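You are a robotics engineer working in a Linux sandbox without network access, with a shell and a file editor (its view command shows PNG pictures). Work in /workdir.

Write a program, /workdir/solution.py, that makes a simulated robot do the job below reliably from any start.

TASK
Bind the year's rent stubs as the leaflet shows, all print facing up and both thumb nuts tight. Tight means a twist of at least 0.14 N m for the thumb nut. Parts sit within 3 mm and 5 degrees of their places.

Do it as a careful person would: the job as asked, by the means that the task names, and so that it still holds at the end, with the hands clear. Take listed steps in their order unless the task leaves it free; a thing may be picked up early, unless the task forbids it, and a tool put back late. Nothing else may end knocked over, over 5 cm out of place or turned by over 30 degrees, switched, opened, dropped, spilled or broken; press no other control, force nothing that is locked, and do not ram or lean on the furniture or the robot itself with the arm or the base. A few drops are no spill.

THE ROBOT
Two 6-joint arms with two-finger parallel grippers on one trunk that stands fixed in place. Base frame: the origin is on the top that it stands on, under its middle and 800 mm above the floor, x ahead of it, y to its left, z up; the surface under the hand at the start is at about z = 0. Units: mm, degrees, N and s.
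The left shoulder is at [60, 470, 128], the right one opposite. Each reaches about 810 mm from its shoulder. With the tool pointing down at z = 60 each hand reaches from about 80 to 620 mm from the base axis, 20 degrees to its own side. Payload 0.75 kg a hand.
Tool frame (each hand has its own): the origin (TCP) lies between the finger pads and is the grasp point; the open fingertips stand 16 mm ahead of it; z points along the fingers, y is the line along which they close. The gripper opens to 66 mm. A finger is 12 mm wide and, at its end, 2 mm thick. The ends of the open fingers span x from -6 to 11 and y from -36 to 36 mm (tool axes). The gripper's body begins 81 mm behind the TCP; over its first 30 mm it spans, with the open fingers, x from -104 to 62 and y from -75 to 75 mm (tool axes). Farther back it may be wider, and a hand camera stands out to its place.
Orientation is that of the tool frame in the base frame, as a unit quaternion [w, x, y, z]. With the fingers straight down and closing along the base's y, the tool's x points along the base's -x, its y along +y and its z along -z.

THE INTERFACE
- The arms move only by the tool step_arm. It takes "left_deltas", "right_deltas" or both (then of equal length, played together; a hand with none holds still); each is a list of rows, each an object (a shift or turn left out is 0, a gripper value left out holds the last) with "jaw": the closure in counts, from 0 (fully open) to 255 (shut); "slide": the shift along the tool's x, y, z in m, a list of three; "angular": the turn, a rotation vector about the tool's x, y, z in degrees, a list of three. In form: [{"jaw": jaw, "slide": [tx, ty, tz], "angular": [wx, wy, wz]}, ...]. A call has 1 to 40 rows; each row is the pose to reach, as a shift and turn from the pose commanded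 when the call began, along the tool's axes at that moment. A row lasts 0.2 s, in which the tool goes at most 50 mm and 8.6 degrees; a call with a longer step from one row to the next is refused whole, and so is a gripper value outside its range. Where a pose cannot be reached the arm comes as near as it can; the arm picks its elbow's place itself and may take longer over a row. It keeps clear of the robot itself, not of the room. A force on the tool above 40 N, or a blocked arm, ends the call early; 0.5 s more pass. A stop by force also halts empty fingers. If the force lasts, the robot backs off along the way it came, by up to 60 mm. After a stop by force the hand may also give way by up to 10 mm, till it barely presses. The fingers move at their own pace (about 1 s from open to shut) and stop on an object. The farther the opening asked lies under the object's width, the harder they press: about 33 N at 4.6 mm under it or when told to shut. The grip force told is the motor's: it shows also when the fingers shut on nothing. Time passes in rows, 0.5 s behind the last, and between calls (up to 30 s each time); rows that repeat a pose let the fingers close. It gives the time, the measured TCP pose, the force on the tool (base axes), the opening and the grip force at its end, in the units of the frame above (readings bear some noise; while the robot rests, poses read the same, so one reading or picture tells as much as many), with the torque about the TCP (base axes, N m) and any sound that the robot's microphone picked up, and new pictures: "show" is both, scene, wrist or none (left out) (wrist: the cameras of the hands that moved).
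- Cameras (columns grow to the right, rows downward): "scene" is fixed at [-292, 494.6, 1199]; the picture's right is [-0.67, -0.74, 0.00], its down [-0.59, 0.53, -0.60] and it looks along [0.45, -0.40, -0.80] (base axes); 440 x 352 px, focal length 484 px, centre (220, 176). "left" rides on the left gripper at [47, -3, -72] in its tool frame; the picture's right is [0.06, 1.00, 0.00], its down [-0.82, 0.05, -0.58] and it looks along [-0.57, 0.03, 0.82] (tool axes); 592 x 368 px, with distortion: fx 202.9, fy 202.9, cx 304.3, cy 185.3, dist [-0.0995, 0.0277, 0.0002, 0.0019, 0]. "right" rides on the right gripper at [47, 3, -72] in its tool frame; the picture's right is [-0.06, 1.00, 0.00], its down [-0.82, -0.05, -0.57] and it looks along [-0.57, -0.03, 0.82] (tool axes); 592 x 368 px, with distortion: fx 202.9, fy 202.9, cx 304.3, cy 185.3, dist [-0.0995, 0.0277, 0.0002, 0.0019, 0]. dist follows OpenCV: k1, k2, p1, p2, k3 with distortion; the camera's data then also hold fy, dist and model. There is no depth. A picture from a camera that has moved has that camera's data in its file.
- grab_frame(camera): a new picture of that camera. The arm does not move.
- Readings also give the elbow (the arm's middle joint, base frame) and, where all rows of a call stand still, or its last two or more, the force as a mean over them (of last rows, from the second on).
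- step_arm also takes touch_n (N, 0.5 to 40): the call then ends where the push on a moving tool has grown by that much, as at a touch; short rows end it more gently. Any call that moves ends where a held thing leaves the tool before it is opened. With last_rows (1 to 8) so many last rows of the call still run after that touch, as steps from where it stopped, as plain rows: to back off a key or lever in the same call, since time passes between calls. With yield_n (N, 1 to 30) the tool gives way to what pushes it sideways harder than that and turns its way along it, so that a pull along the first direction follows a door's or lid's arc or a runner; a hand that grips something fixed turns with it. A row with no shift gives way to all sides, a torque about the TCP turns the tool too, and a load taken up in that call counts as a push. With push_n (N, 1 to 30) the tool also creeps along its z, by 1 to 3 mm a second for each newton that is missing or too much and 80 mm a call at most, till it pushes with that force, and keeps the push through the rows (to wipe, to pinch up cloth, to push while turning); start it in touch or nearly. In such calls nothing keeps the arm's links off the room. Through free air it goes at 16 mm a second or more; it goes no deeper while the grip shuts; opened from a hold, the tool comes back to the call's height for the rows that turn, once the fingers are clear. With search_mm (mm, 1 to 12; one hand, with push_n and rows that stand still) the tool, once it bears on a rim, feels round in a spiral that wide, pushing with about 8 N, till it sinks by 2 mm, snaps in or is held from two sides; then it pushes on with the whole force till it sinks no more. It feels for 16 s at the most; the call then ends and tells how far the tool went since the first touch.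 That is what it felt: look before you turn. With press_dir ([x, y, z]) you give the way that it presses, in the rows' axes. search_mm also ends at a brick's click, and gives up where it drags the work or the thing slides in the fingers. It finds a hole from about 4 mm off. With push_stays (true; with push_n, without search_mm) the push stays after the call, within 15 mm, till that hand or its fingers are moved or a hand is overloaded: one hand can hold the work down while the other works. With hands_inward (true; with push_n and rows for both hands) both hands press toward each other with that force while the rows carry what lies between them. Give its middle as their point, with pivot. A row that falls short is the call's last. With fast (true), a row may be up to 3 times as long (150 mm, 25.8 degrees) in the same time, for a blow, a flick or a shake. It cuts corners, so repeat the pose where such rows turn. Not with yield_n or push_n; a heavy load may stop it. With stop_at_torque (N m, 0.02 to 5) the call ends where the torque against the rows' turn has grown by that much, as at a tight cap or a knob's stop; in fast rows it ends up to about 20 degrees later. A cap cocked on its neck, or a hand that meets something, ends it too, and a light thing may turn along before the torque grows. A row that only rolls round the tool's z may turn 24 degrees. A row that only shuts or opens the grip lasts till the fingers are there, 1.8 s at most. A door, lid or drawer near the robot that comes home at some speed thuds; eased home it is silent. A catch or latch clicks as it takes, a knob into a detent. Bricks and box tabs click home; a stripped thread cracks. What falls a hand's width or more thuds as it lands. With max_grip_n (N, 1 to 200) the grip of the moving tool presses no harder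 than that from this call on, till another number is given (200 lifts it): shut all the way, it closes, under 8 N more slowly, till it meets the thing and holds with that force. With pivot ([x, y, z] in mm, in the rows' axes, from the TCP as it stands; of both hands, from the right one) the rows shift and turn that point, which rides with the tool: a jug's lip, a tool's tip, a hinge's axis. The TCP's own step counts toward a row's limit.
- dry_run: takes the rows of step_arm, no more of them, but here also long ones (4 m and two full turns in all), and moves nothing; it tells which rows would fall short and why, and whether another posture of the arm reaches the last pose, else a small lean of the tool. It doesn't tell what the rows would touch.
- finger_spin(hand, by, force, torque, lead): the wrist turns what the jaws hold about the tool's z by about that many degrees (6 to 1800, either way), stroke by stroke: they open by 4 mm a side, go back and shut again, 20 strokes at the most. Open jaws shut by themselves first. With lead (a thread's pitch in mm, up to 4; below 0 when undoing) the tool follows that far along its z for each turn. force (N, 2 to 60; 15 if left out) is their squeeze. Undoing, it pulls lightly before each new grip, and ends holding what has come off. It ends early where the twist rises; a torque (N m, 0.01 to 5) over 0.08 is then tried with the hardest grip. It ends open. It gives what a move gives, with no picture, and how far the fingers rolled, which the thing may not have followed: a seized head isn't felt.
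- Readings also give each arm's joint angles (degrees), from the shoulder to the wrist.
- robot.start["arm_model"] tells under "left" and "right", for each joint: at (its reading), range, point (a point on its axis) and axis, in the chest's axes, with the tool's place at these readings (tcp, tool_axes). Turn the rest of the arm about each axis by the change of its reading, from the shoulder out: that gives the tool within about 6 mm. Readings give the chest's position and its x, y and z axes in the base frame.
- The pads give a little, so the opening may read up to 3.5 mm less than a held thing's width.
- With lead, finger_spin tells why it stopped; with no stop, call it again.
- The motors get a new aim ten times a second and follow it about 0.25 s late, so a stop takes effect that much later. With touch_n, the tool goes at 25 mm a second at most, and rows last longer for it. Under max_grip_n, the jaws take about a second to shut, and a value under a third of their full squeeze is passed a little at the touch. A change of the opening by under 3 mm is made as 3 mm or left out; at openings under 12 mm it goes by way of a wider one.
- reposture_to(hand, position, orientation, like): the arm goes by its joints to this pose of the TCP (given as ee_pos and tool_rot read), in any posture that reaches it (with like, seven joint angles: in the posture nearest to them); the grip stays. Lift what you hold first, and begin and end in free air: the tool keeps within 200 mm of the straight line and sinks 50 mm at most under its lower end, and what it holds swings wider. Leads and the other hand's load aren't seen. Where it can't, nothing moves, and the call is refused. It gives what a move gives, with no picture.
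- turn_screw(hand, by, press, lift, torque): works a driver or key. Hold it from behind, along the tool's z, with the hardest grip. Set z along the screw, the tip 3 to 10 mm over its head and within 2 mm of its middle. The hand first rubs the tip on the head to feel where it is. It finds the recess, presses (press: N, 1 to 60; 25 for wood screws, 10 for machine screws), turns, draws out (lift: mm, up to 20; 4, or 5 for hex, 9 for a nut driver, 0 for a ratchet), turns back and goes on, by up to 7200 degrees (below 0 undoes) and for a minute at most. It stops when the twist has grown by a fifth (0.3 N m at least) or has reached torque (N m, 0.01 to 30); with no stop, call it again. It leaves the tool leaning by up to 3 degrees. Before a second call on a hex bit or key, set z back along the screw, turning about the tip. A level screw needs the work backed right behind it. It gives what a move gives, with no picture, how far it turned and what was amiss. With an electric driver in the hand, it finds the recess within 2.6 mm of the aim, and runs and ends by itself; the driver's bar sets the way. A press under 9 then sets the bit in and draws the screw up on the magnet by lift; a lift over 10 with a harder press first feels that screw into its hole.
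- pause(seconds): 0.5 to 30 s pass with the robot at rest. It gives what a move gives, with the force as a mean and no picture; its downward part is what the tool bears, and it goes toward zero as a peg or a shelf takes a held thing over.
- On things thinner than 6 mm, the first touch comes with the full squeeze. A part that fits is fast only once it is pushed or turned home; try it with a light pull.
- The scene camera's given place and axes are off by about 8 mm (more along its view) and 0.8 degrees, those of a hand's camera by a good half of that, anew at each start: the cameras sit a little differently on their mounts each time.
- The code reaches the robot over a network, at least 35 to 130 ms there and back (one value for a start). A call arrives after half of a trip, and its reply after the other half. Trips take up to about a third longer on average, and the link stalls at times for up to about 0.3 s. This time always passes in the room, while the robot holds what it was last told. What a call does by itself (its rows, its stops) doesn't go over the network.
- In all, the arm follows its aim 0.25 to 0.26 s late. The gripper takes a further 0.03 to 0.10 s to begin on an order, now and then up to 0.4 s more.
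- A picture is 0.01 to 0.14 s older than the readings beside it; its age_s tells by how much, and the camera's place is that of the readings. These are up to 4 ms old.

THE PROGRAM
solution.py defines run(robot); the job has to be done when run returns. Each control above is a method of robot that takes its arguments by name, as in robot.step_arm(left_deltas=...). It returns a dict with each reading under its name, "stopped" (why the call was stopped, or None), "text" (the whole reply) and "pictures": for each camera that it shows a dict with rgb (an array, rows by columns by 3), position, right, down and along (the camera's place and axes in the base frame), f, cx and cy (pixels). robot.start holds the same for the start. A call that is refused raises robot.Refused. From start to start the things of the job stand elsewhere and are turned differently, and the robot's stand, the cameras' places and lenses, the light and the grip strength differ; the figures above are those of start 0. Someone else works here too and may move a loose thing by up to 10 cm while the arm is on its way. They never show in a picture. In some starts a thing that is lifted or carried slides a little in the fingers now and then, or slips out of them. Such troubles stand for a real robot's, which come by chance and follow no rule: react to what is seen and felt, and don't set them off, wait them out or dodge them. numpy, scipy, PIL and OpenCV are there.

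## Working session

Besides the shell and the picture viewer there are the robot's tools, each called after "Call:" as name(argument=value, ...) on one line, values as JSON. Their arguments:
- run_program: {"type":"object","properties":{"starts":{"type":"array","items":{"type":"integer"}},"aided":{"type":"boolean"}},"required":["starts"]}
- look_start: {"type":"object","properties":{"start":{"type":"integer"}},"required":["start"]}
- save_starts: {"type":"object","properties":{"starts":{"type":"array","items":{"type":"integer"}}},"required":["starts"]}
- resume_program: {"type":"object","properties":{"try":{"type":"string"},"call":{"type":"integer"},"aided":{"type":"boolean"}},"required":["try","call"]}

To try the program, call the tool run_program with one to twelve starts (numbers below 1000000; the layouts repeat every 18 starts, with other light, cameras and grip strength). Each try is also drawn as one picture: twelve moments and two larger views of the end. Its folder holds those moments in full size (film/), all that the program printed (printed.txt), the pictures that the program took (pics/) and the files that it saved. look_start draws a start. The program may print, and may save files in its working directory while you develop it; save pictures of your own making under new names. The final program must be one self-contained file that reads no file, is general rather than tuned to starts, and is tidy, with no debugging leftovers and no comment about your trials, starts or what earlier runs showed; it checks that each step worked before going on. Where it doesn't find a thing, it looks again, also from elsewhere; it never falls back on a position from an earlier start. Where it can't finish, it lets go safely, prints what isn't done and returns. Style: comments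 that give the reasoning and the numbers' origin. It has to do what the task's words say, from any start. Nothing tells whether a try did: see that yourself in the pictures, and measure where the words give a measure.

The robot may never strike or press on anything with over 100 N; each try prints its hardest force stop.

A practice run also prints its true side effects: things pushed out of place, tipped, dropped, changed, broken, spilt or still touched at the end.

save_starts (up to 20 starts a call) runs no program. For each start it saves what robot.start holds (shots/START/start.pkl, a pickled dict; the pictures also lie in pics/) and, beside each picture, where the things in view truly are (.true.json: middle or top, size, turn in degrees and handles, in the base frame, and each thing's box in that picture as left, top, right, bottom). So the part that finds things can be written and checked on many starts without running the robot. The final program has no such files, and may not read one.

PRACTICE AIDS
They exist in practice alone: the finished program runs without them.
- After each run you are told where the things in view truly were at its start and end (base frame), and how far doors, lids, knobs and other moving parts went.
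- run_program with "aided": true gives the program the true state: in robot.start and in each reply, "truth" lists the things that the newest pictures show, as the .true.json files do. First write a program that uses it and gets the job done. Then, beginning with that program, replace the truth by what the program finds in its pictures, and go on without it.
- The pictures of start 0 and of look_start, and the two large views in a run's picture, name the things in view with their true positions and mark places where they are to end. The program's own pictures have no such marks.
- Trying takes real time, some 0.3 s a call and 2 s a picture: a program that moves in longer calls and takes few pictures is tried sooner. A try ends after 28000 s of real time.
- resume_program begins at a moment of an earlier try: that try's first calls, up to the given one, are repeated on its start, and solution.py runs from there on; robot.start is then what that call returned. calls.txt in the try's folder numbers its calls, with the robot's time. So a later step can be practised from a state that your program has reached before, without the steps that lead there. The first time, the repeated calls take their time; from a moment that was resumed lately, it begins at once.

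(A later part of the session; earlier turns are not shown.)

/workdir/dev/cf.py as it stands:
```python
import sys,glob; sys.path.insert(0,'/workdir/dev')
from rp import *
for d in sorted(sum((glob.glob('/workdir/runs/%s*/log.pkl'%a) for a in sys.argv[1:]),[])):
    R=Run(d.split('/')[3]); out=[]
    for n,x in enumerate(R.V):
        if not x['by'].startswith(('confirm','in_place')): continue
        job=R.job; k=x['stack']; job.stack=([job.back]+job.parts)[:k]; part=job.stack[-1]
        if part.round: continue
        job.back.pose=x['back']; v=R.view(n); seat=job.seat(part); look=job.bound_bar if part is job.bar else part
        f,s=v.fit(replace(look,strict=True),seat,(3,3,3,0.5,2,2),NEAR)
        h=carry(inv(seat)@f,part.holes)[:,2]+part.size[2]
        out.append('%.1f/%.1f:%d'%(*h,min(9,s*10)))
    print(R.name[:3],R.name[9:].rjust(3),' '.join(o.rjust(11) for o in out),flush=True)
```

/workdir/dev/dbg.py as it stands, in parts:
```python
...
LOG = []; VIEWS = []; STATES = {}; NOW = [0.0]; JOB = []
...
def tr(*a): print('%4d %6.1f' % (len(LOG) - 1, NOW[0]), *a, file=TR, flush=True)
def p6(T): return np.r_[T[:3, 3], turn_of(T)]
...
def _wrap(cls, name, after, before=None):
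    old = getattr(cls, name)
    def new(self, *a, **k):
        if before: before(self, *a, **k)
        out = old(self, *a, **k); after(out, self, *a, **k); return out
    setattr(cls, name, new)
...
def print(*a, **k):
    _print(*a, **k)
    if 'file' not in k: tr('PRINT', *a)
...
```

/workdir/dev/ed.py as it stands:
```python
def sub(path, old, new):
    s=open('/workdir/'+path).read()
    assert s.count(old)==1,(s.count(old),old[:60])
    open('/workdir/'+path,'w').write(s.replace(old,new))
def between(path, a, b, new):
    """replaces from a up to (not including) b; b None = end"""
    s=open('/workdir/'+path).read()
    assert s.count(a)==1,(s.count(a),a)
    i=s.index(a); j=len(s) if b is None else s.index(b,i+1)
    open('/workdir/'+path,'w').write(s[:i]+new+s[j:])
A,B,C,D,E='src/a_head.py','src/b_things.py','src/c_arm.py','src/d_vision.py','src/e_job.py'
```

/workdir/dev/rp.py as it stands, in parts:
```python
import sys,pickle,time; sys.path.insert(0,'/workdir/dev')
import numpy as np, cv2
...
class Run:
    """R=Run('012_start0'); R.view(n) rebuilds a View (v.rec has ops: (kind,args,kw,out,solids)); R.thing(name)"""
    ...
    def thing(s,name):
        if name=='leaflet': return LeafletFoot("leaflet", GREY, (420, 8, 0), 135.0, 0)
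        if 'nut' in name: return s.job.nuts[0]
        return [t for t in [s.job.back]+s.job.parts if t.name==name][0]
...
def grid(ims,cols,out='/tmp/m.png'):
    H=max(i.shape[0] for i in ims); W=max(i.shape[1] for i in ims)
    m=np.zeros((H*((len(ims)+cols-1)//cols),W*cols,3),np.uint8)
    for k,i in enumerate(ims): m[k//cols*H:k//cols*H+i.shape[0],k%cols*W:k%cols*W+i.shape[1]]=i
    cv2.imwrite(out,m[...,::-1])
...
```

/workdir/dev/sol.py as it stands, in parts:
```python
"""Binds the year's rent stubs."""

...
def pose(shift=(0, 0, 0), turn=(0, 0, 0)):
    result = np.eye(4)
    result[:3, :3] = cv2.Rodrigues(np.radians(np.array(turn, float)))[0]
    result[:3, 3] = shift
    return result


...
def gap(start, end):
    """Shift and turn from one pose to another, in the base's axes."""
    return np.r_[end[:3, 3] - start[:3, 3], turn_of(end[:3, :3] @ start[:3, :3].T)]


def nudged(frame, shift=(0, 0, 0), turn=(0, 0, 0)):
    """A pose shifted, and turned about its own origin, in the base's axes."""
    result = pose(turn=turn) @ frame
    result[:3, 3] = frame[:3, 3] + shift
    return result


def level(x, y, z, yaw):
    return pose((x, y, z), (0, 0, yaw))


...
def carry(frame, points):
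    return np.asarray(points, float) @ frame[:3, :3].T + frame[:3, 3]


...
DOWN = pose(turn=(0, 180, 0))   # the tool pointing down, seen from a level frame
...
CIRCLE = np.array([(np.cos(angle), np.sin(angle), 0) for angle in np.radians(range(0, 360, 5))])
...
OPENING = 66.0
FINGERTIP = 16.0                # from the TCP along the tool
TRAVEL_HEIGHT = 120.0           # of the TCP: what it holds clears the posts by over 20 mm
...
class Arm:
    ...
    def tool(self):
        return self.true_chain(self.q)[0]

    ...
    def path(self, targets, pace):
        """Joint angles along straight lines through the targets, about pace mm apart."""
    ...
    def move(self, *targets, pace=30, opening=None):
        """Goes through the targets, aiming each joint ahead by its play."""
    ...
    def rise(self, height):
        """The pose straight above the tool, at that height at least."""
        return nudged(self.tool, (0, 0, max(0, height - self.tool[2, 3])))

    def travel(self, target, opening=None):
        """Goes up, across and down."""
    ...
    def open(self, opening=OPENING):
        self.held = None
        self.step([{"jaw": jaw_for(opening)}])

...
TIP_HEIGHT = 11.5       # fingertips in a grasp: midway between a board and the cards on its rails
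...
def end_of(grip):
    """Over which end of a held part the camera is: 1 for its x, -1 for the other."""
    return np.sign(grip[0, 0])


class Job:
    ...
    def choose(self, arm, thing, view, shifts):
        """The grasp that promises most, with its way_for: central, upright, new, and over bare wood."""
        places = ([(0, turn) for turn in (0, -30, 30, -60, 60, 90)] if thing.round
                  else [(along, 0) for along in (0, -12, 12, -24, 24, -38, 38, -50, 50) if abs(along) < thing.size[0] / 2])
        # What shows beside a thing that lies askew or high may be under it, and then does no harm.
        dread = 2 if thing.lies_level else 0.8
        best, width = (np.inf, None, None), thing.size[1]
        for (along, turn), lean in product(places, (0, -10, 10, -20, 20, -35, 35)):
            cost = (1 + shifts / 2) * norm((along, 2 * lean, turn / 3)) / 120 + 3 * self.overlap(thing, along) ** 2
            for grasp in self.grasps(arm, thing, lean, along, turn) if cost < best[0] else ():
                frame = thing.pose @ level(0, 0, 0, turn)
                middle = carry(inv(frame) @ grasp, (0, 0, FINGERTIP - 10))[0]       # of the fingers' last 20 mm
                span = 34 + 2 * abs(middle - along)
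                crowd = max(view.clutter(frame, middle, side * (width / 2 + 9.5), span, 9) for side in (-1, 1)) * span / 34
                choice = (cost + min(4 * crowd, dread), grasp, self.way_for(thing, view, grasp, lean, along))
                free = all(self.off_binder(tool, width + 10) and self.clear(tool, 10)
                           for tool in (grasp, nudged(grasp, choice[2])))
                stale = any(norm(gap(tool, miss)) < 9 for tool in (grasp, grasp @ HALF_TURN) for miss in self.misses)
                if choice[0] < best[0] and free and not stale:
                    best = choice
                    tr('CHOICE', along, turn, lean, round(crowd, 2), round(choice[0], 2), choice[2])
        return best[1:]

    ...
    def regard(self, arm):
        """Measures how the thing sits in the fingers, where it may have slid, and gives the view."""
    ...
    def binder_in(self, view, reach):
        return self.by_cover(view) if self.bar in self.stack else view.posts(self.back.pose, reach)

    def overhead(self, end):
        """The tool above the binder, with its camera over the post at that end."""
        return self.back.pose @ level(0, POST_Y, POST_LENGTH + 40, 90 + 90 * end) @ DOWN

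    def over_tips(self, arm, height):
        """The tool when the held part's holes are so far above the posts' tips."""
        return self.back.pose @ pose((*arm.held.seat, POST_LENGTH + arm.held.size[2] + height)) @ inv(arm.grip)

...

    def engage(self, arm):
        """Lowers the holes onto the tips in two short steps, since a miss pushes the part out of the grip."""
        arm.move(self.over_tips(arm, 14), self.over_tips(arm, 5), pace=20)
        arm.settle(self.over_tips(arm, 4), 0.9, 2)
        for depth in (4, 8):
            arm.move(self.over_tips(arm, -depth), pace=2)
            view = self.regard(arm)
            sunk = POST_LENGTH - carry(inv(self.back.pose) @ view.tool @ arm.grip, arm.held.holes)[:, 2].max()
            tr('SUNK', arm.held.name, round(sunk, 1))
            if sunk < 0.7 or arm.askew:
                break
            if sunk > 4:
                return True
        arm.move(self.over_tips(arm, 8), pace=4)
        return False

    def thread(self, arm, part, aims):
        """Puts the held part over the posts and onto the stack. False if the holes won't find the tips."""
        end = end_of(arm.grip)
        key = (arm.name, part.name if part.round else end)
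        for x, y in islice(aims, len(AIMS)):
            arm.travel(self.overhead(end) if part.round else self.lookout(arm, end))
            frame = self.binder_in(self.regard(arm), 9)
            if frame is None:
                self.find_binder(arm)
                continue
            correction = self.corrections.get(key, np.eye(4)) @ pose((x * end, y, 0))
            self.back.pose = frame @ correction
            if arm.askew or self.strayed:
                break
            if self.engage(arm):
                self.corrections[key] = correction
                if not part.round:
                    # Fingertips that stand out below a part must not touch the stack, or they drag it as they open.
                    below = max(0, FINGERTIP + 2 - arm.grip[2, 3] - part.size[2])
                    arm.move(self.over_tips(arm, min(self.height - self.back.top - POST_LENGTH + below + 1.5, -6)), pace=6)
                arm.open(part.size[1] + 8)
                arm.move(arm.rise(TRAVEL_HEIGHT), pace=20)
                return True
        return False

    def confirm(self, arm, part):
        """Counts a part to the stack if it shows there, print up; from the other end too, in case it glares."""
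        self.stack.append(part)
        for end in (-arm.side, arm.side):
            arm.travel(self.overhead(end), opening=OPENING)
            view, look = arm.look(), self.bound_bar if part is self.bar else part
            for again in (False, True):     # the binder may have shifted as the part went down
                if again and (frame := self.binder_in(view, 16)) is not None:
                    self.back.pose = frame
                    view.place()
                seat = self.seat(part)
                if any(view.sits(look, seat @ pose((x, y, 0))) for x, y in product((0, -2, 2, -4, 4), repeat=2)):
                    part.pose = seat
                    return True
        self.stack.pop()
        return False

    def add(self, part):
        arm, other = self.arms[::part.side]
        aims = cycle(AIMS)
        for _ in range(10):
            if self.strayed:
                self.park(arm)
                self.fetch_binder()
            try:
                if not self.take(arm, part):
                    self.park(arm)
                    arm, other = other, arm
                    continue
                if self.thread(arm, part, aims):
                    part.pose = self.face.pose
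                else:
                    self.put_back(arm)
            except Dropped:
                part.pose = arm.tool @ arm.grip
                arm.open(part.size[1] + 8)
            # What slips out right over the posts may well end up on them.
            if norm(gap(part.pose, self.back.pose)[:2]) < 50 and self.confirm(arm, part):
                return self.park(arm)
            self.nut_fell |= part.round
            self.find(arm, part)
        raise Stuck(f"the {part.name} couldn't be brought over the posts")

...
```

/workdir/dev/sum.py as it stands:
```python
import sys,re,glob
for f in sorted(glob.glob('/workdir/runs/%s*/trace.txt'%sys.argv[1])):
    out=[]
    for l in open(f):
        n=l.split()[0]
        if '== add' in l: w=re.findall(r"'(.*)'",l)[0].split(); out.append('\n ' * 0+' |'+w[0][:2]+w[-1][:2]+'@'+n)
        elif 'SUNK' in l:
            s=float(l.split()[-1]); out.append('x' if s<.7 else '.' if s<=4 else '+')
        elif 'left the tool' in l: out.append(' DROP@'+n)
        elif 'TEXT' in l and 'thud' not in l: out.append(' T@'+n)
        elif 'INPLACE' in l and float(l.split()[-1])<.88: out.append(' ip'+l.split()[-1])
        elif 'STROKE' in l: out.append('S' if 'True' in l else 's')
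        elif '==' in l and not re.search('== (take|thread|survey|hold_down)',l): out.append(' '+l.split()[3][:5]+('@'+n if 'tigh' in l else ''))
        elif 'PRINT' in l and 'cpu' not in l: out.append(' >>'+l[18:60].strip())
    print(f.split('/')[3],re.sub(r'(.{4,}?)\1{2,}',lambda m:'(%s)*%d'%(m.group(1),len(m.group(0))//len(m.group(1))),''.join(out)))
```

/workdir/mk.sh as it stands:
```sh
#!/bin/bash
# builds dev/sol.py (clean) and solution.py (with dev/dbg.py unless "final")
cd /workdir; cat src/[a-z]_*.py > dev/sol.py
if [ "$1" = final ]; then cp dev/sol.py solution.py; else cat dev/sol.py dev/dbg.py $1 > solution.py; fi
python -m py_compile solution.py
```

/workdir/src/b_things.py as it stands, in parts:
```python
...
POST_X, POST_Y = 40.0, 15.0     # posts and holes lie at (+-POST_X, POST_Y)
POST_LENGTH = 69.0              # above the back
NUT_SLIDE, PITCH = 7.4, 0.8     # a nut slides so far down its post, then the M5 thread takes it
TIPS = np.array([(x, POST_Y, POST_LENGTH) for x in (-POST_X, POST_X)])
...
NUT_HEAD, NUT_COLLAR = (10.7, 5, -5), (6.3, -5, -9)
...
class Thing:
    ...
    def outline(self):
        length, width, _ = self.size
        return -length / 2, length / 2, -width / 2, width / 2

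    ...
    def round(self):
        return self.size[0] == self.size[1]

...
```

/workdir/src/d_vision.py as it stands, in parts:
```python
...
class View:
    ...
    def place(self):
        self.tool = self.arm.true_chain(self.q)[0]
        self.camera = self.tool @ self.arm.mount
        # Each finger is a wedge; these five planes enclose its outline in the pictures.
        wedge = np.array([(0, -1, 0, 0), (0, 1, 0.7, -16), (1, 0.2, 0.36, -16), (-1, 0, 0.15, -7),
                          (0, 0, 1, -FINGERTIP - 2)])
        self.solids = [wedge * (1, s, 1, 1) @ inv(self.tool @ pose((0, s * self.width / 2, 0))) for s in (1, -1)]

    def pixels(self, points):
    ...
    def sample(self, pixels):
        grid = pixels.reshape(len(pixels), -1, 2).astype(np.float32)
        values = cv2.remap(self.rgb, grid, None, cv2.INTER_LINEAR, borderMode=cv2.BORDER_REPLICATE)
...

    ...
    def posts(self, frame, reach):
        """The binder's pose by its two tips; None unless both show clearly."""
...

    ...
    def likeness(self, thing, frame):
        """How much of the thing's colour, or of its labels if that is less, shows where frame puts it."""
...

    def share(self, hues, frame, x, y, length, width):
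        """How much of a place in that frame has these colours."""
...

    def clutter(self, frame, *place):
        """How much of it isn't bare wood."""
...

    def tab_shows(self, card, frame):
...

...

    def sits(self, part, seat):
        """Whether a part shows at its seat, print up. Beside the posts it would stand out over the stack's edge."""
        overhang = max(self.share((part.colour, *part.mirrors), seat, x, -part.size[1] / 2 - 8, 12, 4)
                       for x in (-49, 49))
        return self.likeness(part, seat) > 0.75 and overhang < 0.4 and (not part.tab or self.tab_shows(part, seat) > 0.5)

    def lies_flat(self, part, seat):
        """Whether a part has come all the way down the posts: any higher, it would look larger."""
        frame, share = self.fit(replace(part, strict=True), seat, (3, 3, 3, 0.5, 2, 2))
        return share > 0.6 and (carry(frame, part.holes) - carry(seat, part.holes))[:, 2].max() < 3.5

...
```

```bash
cd /workdir && python - <<'E'
import sys; sys.path.insert(0,'dev')
from ed import *
sub(B,'''NUT_SLIDE, PITCH =''','''LEDGE = 10.5                    # so far below a tip is a step on which a hole's rim may catch
NUT_SLIDE, PITCH =''')
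between(D,'''    def sits(self, part, seat):''','''    def lies_flat(''','''    def sits(self, part, seat):
        """Whether a part shows near its seat, print up. Beside the posts it would stand out over the stack's edge."""
        for shift in product((0, -2, 2, -4, 4), repeat=2):
            at, edge = seat @ pose((*shift, 0)), -part.size[1] / 2
            overhang = max(self.share((part.colour, *part.mirrors), at, x, edge - 8, 12, 4) for x in (-49, 49))
            if overhang < 0.4 and self.likeness(part, at) > 0.75 and (not part.tab or self.tab_shows(part, at) > 0.5):
                return True
        return False

''')
between(E,'''    def thread(self, arm, part, aims):''','''        end = end_of(arm.grip)''','''    def slide_down(self, arm):
        """Takes the held part down the posts in stages. Where it catches, it is eased off and comes anew."""
        # Fingertips that stand out below a part must not touch the stack, or they drag it as they open.
        below = max(0, FINGERTIP + 2 - arm.grip[2, 3] - arm.held.size[2])
        sunk, end = LEDGE - 4, max(POST_LENGTH + self.back.top - self.height - below - 1.5, 6)
        for _ in range(14):
            depth = min(sunk + 11, end)
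            arm.move(self.over_tips(arm, -depth), pace=5)
            lag = gap(self.over_tips(arm, -depth), arm.tool)[2]
            if lag > 4:         # in free air the tool lags by 3 mm at most
                sunk = max(depth - lag - 4, 5)
                arm.move(self.over_tips(arm, -sunk), pace=4)
            elif (sunk := depth) == end:
                return

    def thread(self, arm, part, aims):
        """Puts the held part over the posts and lets it go. False if the holes won't find the tips."""
''')
between(E,'''                    # Fingertips that stand out below a part must not touch the stack, or they drag it as they open.
                    below = max(0, FINGERTIP + 2 - arm.grip[2, 3] - part.size[2])''','''                arm.open(part.size[1] + 8)
                arm.move(arm.rise(TRAVEL_HEIGHT), pace=20)''','''                    self.slide_down(arm)
''')
between(E,'''    def confirm(self, arm, part):''','''    def add(self, part):''','''    def rub_down(self, arm, part):
        """Frees a part that hangs on the posts: shut fingers circle as they press between them. True if it is down."""
        heights = np.arange(self.back.top + POST_LENGTH + part.size[2], self.height - 4, -0.4)
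        circling = [self.back.pose @ level(x, POST_Y + y, z - self.back.top + FINGERTIP, 90 - 90 * arm.side) @ DOWN
                    for z, (x, y, _) in zip(heights, cycle(2.5 * CIRCLE[::9]))]
        arm.travel(nudged(circling[0], (0, 0, 8)), opening=0)
        for stage in np.array_split(circling, len(circling) // 12):
            if not arm.move(*stage, pace=5) or gap(stage[-1], arm.tool)[2] > 8:
                break
        down = arm.tool[2, 3] - FINGERTIP < self.height + 3.5
        arm.move(arm.rise(TRAVEL_HEIGHT), pace=20)
        return down

    def confirm(self, arm, part):
        """Counts a part to the stack if it lies there, print up; it is looked at from both ends in case it glares."""
        rises = np.arange(0, self.back.top + POST_LENGTH - LEDGE - self.height, 12)
        look, rubbed = self.bound_bar if part is self.bar else part, 0
        self.stack.append(part)
        for end in (-arm.side, arm.side) * 2:
            arm.travel(self.overhead(end), opening=OPENING)
            view = arm.look()
            if not view.sits(look, self.seat(part)) and (frame := self.binder_in(view, 16)) is not None:
                self.back.pose = frame      # the binder has shifted as the part went down
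            view.place()
            seat = self.seat(part)
            if view.sits(look, seat) and (part.round or rubbed > 1 or view.lies_flat(look, seat)):
                part.pose = seat
                return True
            if not part.round and any(view.sits(look, nudged(seat, (0, 0, rise))) for rise in rises):
                rubbed += self.rub_down(arm, part)
            elif end == arm.side:
                break
        self.stack.pop()
        return False

''')
E
cat > dev/x5.py <<'E'
# hangs every part on purpose
def _slide(job, arm):
    rng = np.random.default_rng(len(LOG))
    free = POST_LENGTH + 6 - job.height - max(0, FINGERTIP - arm.grip[2, 3] - arm.held.size[2])
    for i in range(8):
        a = rng.uniform(0, 2 * np.pi); off = np.array([np.cos(a), np.sin(a), 0]) * 3
        arm.move(job.over_tips(arm, -6), pace=4)
        goal = nudged(job.over_tips(arm, -min(15, free)), off)
        arm.move(goal, pace=6)
        v = job.regard(arm)
        s = POST_LENGTH - carry(inv(job.back.pose) @ v.tool @ arm.grip, arm.held.holes)[:, 2]
        tr('TRY', round(free, 1), s, arm.push)
        if s.min() < min(15, free) - 2.7 or free < 13: break
    else: print('not hung', arm.held.name)
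Job.slide_down = _slide
Job.tighten = lambda *a: None
_oldadd = Job.add
Job.add = lambda job, part: part.round or _oldadd(job, part)
E
cat >> dev/dbg.py <<'E'
_wrap(Job, 'rub_down', lambda out, job, arm, part: tr('== rub%d' % out))
E
./mk.sh dev/x5.py
```

```text
(no output)
```

Call:
run_program(starts=[25,19])

```text
start 25: the program ran to its end; ended at 681 s after 392 calls; force stops 0; side effects: none; picture: runs/041_start25/film.png
truly, at the start (base frame, mm): binder back middle [273.0, -45.0, 37.0], turned 150.0 degrees; stub block middle [388.0, 295.0, 14.0], turned -90.0 degrees; divider middle [367.0, -361.0, 16.0], turned -90.0 degrees; stub block middle [305.0, 159.0, 14.0], turned -90.0 degrees; divider middle [284.0, -225.0, 16.0], turned -90.0 degrees; stub block middle [388.0, 159.0, 14.0], turned -90.0 degrees; divider middle [367.0, -225.0, 16.0], turned -90.0 degrees; stub block middle [305.0, 295.0, 14.0], turned -90.0 degrees; divider middle [284.0, -361.0, 16.0], turned -90.0 degrees; binder cover middle [201.0, -220.0, 17.0], turned -90.0 degrees; clamp bar middle [222.0, 295.0, 17.0], turned -90.0 degrees; thumb nut middle [222.0, 195.0, 15.0], turned -90.0 degrees; thumb nut middle [222.0, 140.0, 15.0], turned -90.0 degrees; divider board middle [284.0, -290.0, 8.0], turned -90.0 degrees; postage label printer print button middle [571.0, -386.0, 97.0], slid to -0.0 (shut 0.0, open 2.0); binder leaflet middle [625.0, -16.0, 268.0], turned -93.0 degrees
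truly, at the end (base frame, mm): binder back middle [204.0, -37.0, 37.0], turned -90.0 degrees; stub block middle [204.0, -37.0, 12.0], turned -90.0 degrees; divider middle [204.0, -41.0, 18.0], turned -90.0 degrees; stub block middle [204.0, -38.0, 24.0], turned -90.0 degrees; divider middle [204.0, -43.0, 30.0], turned -89.0 degrees; stub block middle [204.0, -38.0, 37.0], turned -90.0 degrees; divider middle [204.0, -40.0, 43.0], turned -91.0 degrees; stub block middle [204.0, -38.0, 49.0], turned -90.0 degrees; divider middle [204.0, -42.0, 56.0], turned -90.0 degrees; binder cover middle [204.0, -38.0, 58.0], turned -90.0 degrees; clamp bar middle [218.0, -38.0, 61.0], turned -90.0 degrees; thumb nut middle [222.0, 195.0, 15.0], turned -90.0 degrees; thumb nut middle [222.0, 140.0, 15.0], turned -90.0 degrees; divider board middle [284.0, -290.0, 8.0], turned -90.0 degrees; stub board middle [305.0, 225.0, 8.0], turned -90.0 degrees; receipt pad middle [254.0, -588.0, 3.0], turned -87.0 degrees
truly, parts that move: postage label printer print button slides from 0 (shut) to 2 (open) mm: -0 at the start, -0 to -0 on the way, -0 at the end; punch waste drawer slides from 0 (shut) to 120 (open) mm: 0 at the start, 0 to 0 on the way, 0 at the end
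The stubs are bound and both thumb nuts are tight.
cpu 33

start 19: the program ran to its end; ended at 639 s after 381 calls; force stops 0; side effects: none; picture: runs/041_start19/film.png
truly, at the start (base frame, mm): binder back middle [304.0, -2.0, 37.0], turned 0.0 degrees; stub block middle [390.0, 352.0, 14.0], turned -87.0 degrees; divider middle [433.0, -292.0, 16.0], turned -85.0 degrees; stub block middle [313.0, 212.0, 14.0], turned -87.0 degrees; divider middle [339.0, -163.0, 16.0], turned -85.0 degrees; stub block middle [396.0, 216.0, 14.0], turned -87.0 degrees; divider middle [422.0, -156.0, 16.0], turned -85.0 degrees; stub block middle [300.0, 388.0, 14.0], turned -111.0 degrees; divider middle [350.0, -298.0, 16.0], turned -85.0 degrees; binder cover middle [256.0, -165.0, 17.0], turned -85.0 degrees; clamp bar middle [224.0, 345.0, 17.0], turned -87.0 degrees; thumb nut middle [229.0, 245.0, 15.0], turned -87.0 degrees; thumb nut middle [231.0, 190.0, 15.0], turned -87.0 degrees; stub board middle [310.0, 278.0, 8.0], turned -87.0 degrees; divider board middle [344.0, -228.0, 8.0], turned -85.0 degrees; binder leaflet middle [622.0, 68.0, 268.0], turned -90.0 degrees
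truly, at the end (base frame, mm): binder back middle [205.0, 20.0, 37.0], turned -86.0 degrees; stub block middle [205.0, 21.0, 12.0], turned -86.0 degrees; divider middle [206.0, 15.0, 18.0], turned -86.0 degrees; stub block middle [205.0, 19.0, 24.0], turned -86.0 degrees; divider middle [205.0, 15.0, 30.0], turned -86.0 degrees; stub block middle [206.0, 19.0, 37.0], turned -86.0 degrees; divider middle [205.0, 15.0, 43.0], turned -86.0 degrees; stub block middle [205.0, 19.0, 49.0], turned -86.0 degrees; divider middle [206.0, 17.0, 56.0], turned -86.0 degrees; binder cover middle [206.0, 21.0, 58.0], turned -86.0 degrees; clamp bar middle [220.0, 22.0, 61.0], turned -86.0 degrees; thumb nut middle [224.0, 245.0, 15.0], turned -87.0 degrees; thumb nut middle [226.0, 190.0, 15.0], turned -87.0 degrees; stub board middle [305.0, 279.0, 8.0], turned -87.0 degrees; divider board middle [344.0, -228.0, 8.0], turned -85.0 degrees; receipt pad middle [294.0, -536.0, 3.0], turned -84.0 degrees
truly, parts that move: postage label printer print button slides from 0 (shut) to 2 (open) mm: -0 at the start, -0 to -0 on the way, -0 at the end; punch waste drawer slides from 0 (shut) to 120 (open) mm: 0 at the start, 0 to 0 on the way, 0 at the end; top left bench drawer slides from 0 (shut) to 450 (open) mm: 0 at the start, 0 to 0 on the way, 0 at the end
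The stubs are bound and both thumb nuts are tight.
cpu 39
```

```bash
cd /workdir; python dev/sum.py 041; for s in 25 19; do grep -E "TRY|rub|INPLACE" runs/041_start$s/trace.txt | awk '/TRY/{t=$0;n++;next}{if(t){printf "%d:%s ",n,substr(t,17);t="";n=0}} /rub/{printf "%s ",$NF;next} {print substr($0,20)}'; done; python dev/cf.py 041
```

```text
041_start19  fetch sight sight |pibl@67 shift+ |pidi@96.+ rub1 |yebl@135.+ rub1 |yedi@180+ |grbl@201+ |grdi@222 draw_ shift.+ |blbl@260x.+ rub1 |bldi@301.+ |coco@326.+ |clba@354 find.+ >>The stubs are bound and both thumb nuts ar
041_start25  fetch sight sight |pibl@68 shift.+ rub1 |pidi@119+ rub1 |yebl@157+ |yedi@178+ |grbl@207.+ rub1 |grdi@249+ |blbl@271.+ rub1 |bldi@306+ |coco@328.+ |clba@356 find.+ rub1 >>The stubs are bound and both thumb nuts ar
1:69.0 [10.66 10.32] 11.2 rub1  pink stub block 1
1:52.2 [10.46 10.51] 9.5 rub1  pink divider 1
1:56.4 [15.79 10.54] 4.2  yellow stub block 1
3:40.2 [10.05 10.29] 5.4  yellow divider 1
1:43.8 [10.68 10.45] 5.6 rub1  green stub block 1
1:28.8 [10.43 10.68] 10.3  green divider 1
1:31.2 [10.94 10.59] 11.3 rub1  blue stub block 1
1:15.3 [10.8  10.77] 9.2  blue divider 1
1:14.1 [10.11 10.3 ] 8.0  cover 1
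1:10.9 [9.21 9.02] 1.0 rub1  clamp bar 1
1:69.0 [10.89 13.83] 6.1  pink stub block 1
1:51.3 [10.51 10.78] 4.5 rub1  pink divider 1
3:56.4 [10.9  10.75] 4.4 rub1  yellow stub block 1
1:41.1 [16.4  10.54] 3.3  yellow divider 1
1:43.8 [10.87 10.6 ] 11.0  green stub block 1
1:29.5 [10.61 10.93] 6.1  green divider 1
1:31.2 [10.96 10.7 ] 5.8 rub1  blue stub block 1
1:15.6 [10.5  10.65] 2.8  blue divider 1
2:15.3 [10.06  9.78] 5.8  cover 1
1:10.8 [8.38 7.83] 3.5  clamp bar 1
041  19 -1.9/-0.2:9   4.0/3.3:7   2.9/1.2:9 38.1/36.2:6   0.5/0.9:8   0.7/0.6:9  -0.9/0.2:9   1.3/1.1:9 12.3/11.3:6   0.4/0.2:8   2.2/2.1:9   1.1/1.8:8   0.6/0.8:9
041  25   0.5/0.3:2  0.1/-2.0:9   7.1/8.1:7  -0.0/0.2:9  -0.5/0.6:9   1.1/0.4:9 26.0/24.4:6  0.6/-0.2:9   0.9/0.6:9 13.2/13.2:6   0.6/0.3:8   0.7/0.5:9   1.0/1.2:9   3.7/4.8:8 -1.8/-2.1:9
```

```bash
cd /workdir; python - <<'E'
import sys; sys.path.insert(0,'dev')
from ed import *
sub(E,'''                    tr('CHOICE', along, turn, lean, round(crowd, 2), round(choice[0], 2), choice[2])
''','')
sub(E,'''            view = self.regard(arm)
            sunk = POST_LENGTH - carry(inv(self.back.pose) @ view.tool @ arm.grip, arm.held.holes)[:, 2].max()
            tr('SUNK', arm.held.name, round(sunk, 1))
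''','''            sunk = self.sunk(arm)
''')
sub(E,'''    def engage(self, arm):''','''    def sunk(self, arm):
        """How far the higher of the held part's holes has got below the tips."""
        tool = self.regard(arm).tool
        return POST_LENGTH - carry(inv(self.back.pose) @ tool @ arm.grip, arm.held.holes)[:, 2].max()

    def engage(self, arm):''')
sub(A,'''"""Binds the year's rent stubs."""''','''"""Binds the year's rent stubs in the two-post binder, as the leaflet shows.

The holes have 0.75 mm of play on the posts, while the arms' readings are off by millimetres and
degrees. So everything is measured with the hand cameras, close to where it matters:

1. Both hands survey the desk from many sides; one fit gives the parts' places and the arms' faults.
2. The binder's back is brought to where both arms reach its posts.
3. Part by part is measured, picked up, measured again in the fingers, slid down the posts, and
   checked on the stack. What falls or has been moved is sought and taken anew.
4. One hand holds the binder down while the other screws each thumb nut tight, judged by its twist.
"""''')
E
cat >> dev/dbg.py <<'E'
_wrap(Job, 'sunk', lambda out, job, arm: tr('SUNK', arm.held.name, round(out, 1)))
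_wrap(Job, 'choose', lambda out, job, arm, t, v, n: tr('CHOICE', None if out[0] is None else (p6(inv(t.pose) @ out[0] @ DOWN), out[1])))
E
./mk.sh; awk 'length>120{print FILENAME":"FNR": "$0}' src/*.py
```

```text
src/d_vision.py:261:             weights = np.dstack([outline(NUT_HEAD, NUT_COLLAR), abs(facing) / 2 * outline((2.6, 5 if facing > 0 else -9))])
src/e_job.py:392:         """Where to measure a thing from: 45 mm up it shows whole. A nut's size tells its height only from right above."""
src/e_job.py:416:                   else [(along, 0) for along in (0, -12, 12, -24, 24, -38, 38, -50, 50) if abs(along) < thing.size[0] / 2])
src/e_job.py:426:                 crowd = max(view.clutter(frame, middle, side * (width / 2 + 9.5), span, 9) for side in (-1, 1)) * span / 34
src/e_job.py:462:         head, board = replace(nut, size=(length, *nut.size[1:]), top=TIP_HEIGHT + depth, pose=frame), self.boards[arm.side]
```

```bash
cd /workdir && python - <<'E'
import sys; sys.path.insert(0,'dev')
from ed import *
sub(D,'''            weights = np.dstack([outline(NUT_HEAD, NUT_COLLAR), abs(facing) / 2 * outline((2.6, 5 if facing > 0 else -9))])
''','''            bore = (2.6, NUT_HEAD[1] if facing > 0 else NUT_COLLAR[2])
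            weights = np.dstack([outline(NUT_HEAD, NUT_COLLAR), abs(facing) / 2 * outline(bore)])
''')
sub(E,'''"""Where to measure a thing from: 45 mm up it shows whole. A nut's size tells its height only from right above."""''','''"""Where to measure a thing from: 45 mm up it shows whole. A nut is seen plumb, free of parallax."""''')
between(E,'''        places = ([(0, turn) for turn in''','''        # What shows beside a thing that lies askew''','''        turns = (0, -30, 30, -60, 60, 90) if thing.round else (0,)
        alongs = [along for along in (0, -12, 12, -24, 24, -38, 38, -50, 50) if abs(along) < thing.size[0] / 2]
''')
sub(E,'''for (along, turn), lean in product(places, (0, -10,''','''for along, turn, lean in product(alongs, turns, (0, -10,''')
sub(E,'''                crowd = max(view.clutter(frame, middle, side * (width / 2 + 9.5), span, 9) for side in (-1, 1)) * span / 34
                choice = (cost + min(4 * crowd, dread), grasp,''','''                crowd = max(view.clutter(frame, middle, side * (width / 2 + 9.5), span, 9) for side in (-1, 1))
                choice = (cost + min(4 * crowd * span / 34, dread), grasp,''')
sub(E,'''        head, board = replace(nut, size=(length, *nut.size[1:]), top=TIP_HEIGHT + depth, pose=frame), self.boards[arm.side]
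''','''        head = replace(nut, size=(length, *nut.size[1:]), top=TIP_HEIGHT + depth, pose=frame)
        board = self.boards[arm.side]
''')
E
./mk.sh; awk 'length>120{print FILENAME":"FNR": "$0}' src/*.py; python -c "
import cv2
im=cv2.imread('/workdir/runs/039_start23/film.png'); print(im.shape); h=im.shape[0]; cv2.imwrite('/tmp/m.png',im[int(h*0.55):])"
```

```text
src/e_job.py:427:                 choice = (cost + min(4 * crowd * span / 34, dread), grasp, self.way_for(thing, view, grasp, lean, along))
(1000, 1280, 3)
```

View /tmp/m.png

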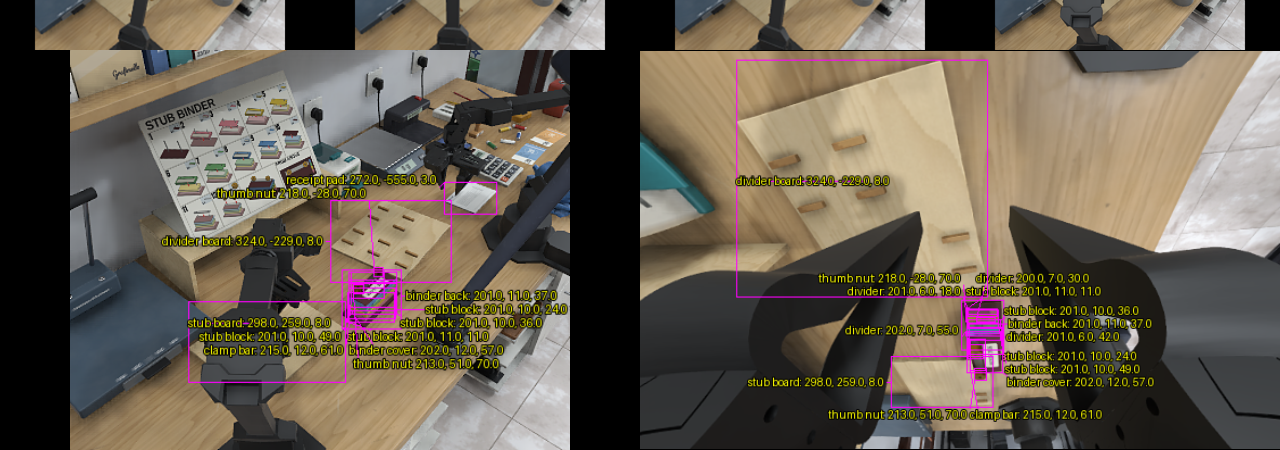

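```bash
cd /workdir && python - <<'E'
import sys,glob; sys.path.insert(0,'dev')
from ed import *
sub(E,'''                choice = (cost + min(4 * crowd * span / 34, dread), grasp,''','''                choice = (cost + min(crowd * span / 8.5, dread), grasp,''')
E
./mk.sh; python - <<'E'
import sys,glob; sys.path.insert(0,'/workdir/dev')
from rp import *
seen={}
for d in sorted(glob.glob('/workdir/runs/0[234]*/log.pkl'),reverse=True):
    name=d.split('/')[3]; s=int(name.split('start')[1])%18
    if s in seen: continue
    try:
        R=Run(name); v=R.view(2)
        op=[o for o in v.rec['ops'] if o[1][0]=='leaflet'][0]
    except Exception as e: continue
    F=op[3][0]@pose(turn=(62,0,0))
    x,y=np.meshgrid(np.arange(-220,220,1.4),np.arange(300,-10,-1.4))
    im=v.sample(v.pixels(carry(F,np.stack([x,y,0*x],-1)))).astype(np.uint8).copy(); cv2.putText(im,name,(3,215),0,.45,(0,255,0))
    seen[s]=im
print(sorted(seen)); grid([seen[k] for k in sorted(seen)],4)
E
```

```text
[0, 1, 2, 3, 4, 5, 6, 7, 8, 9, 10, 11, 12, 13, 14, 15, 16, 17]
```

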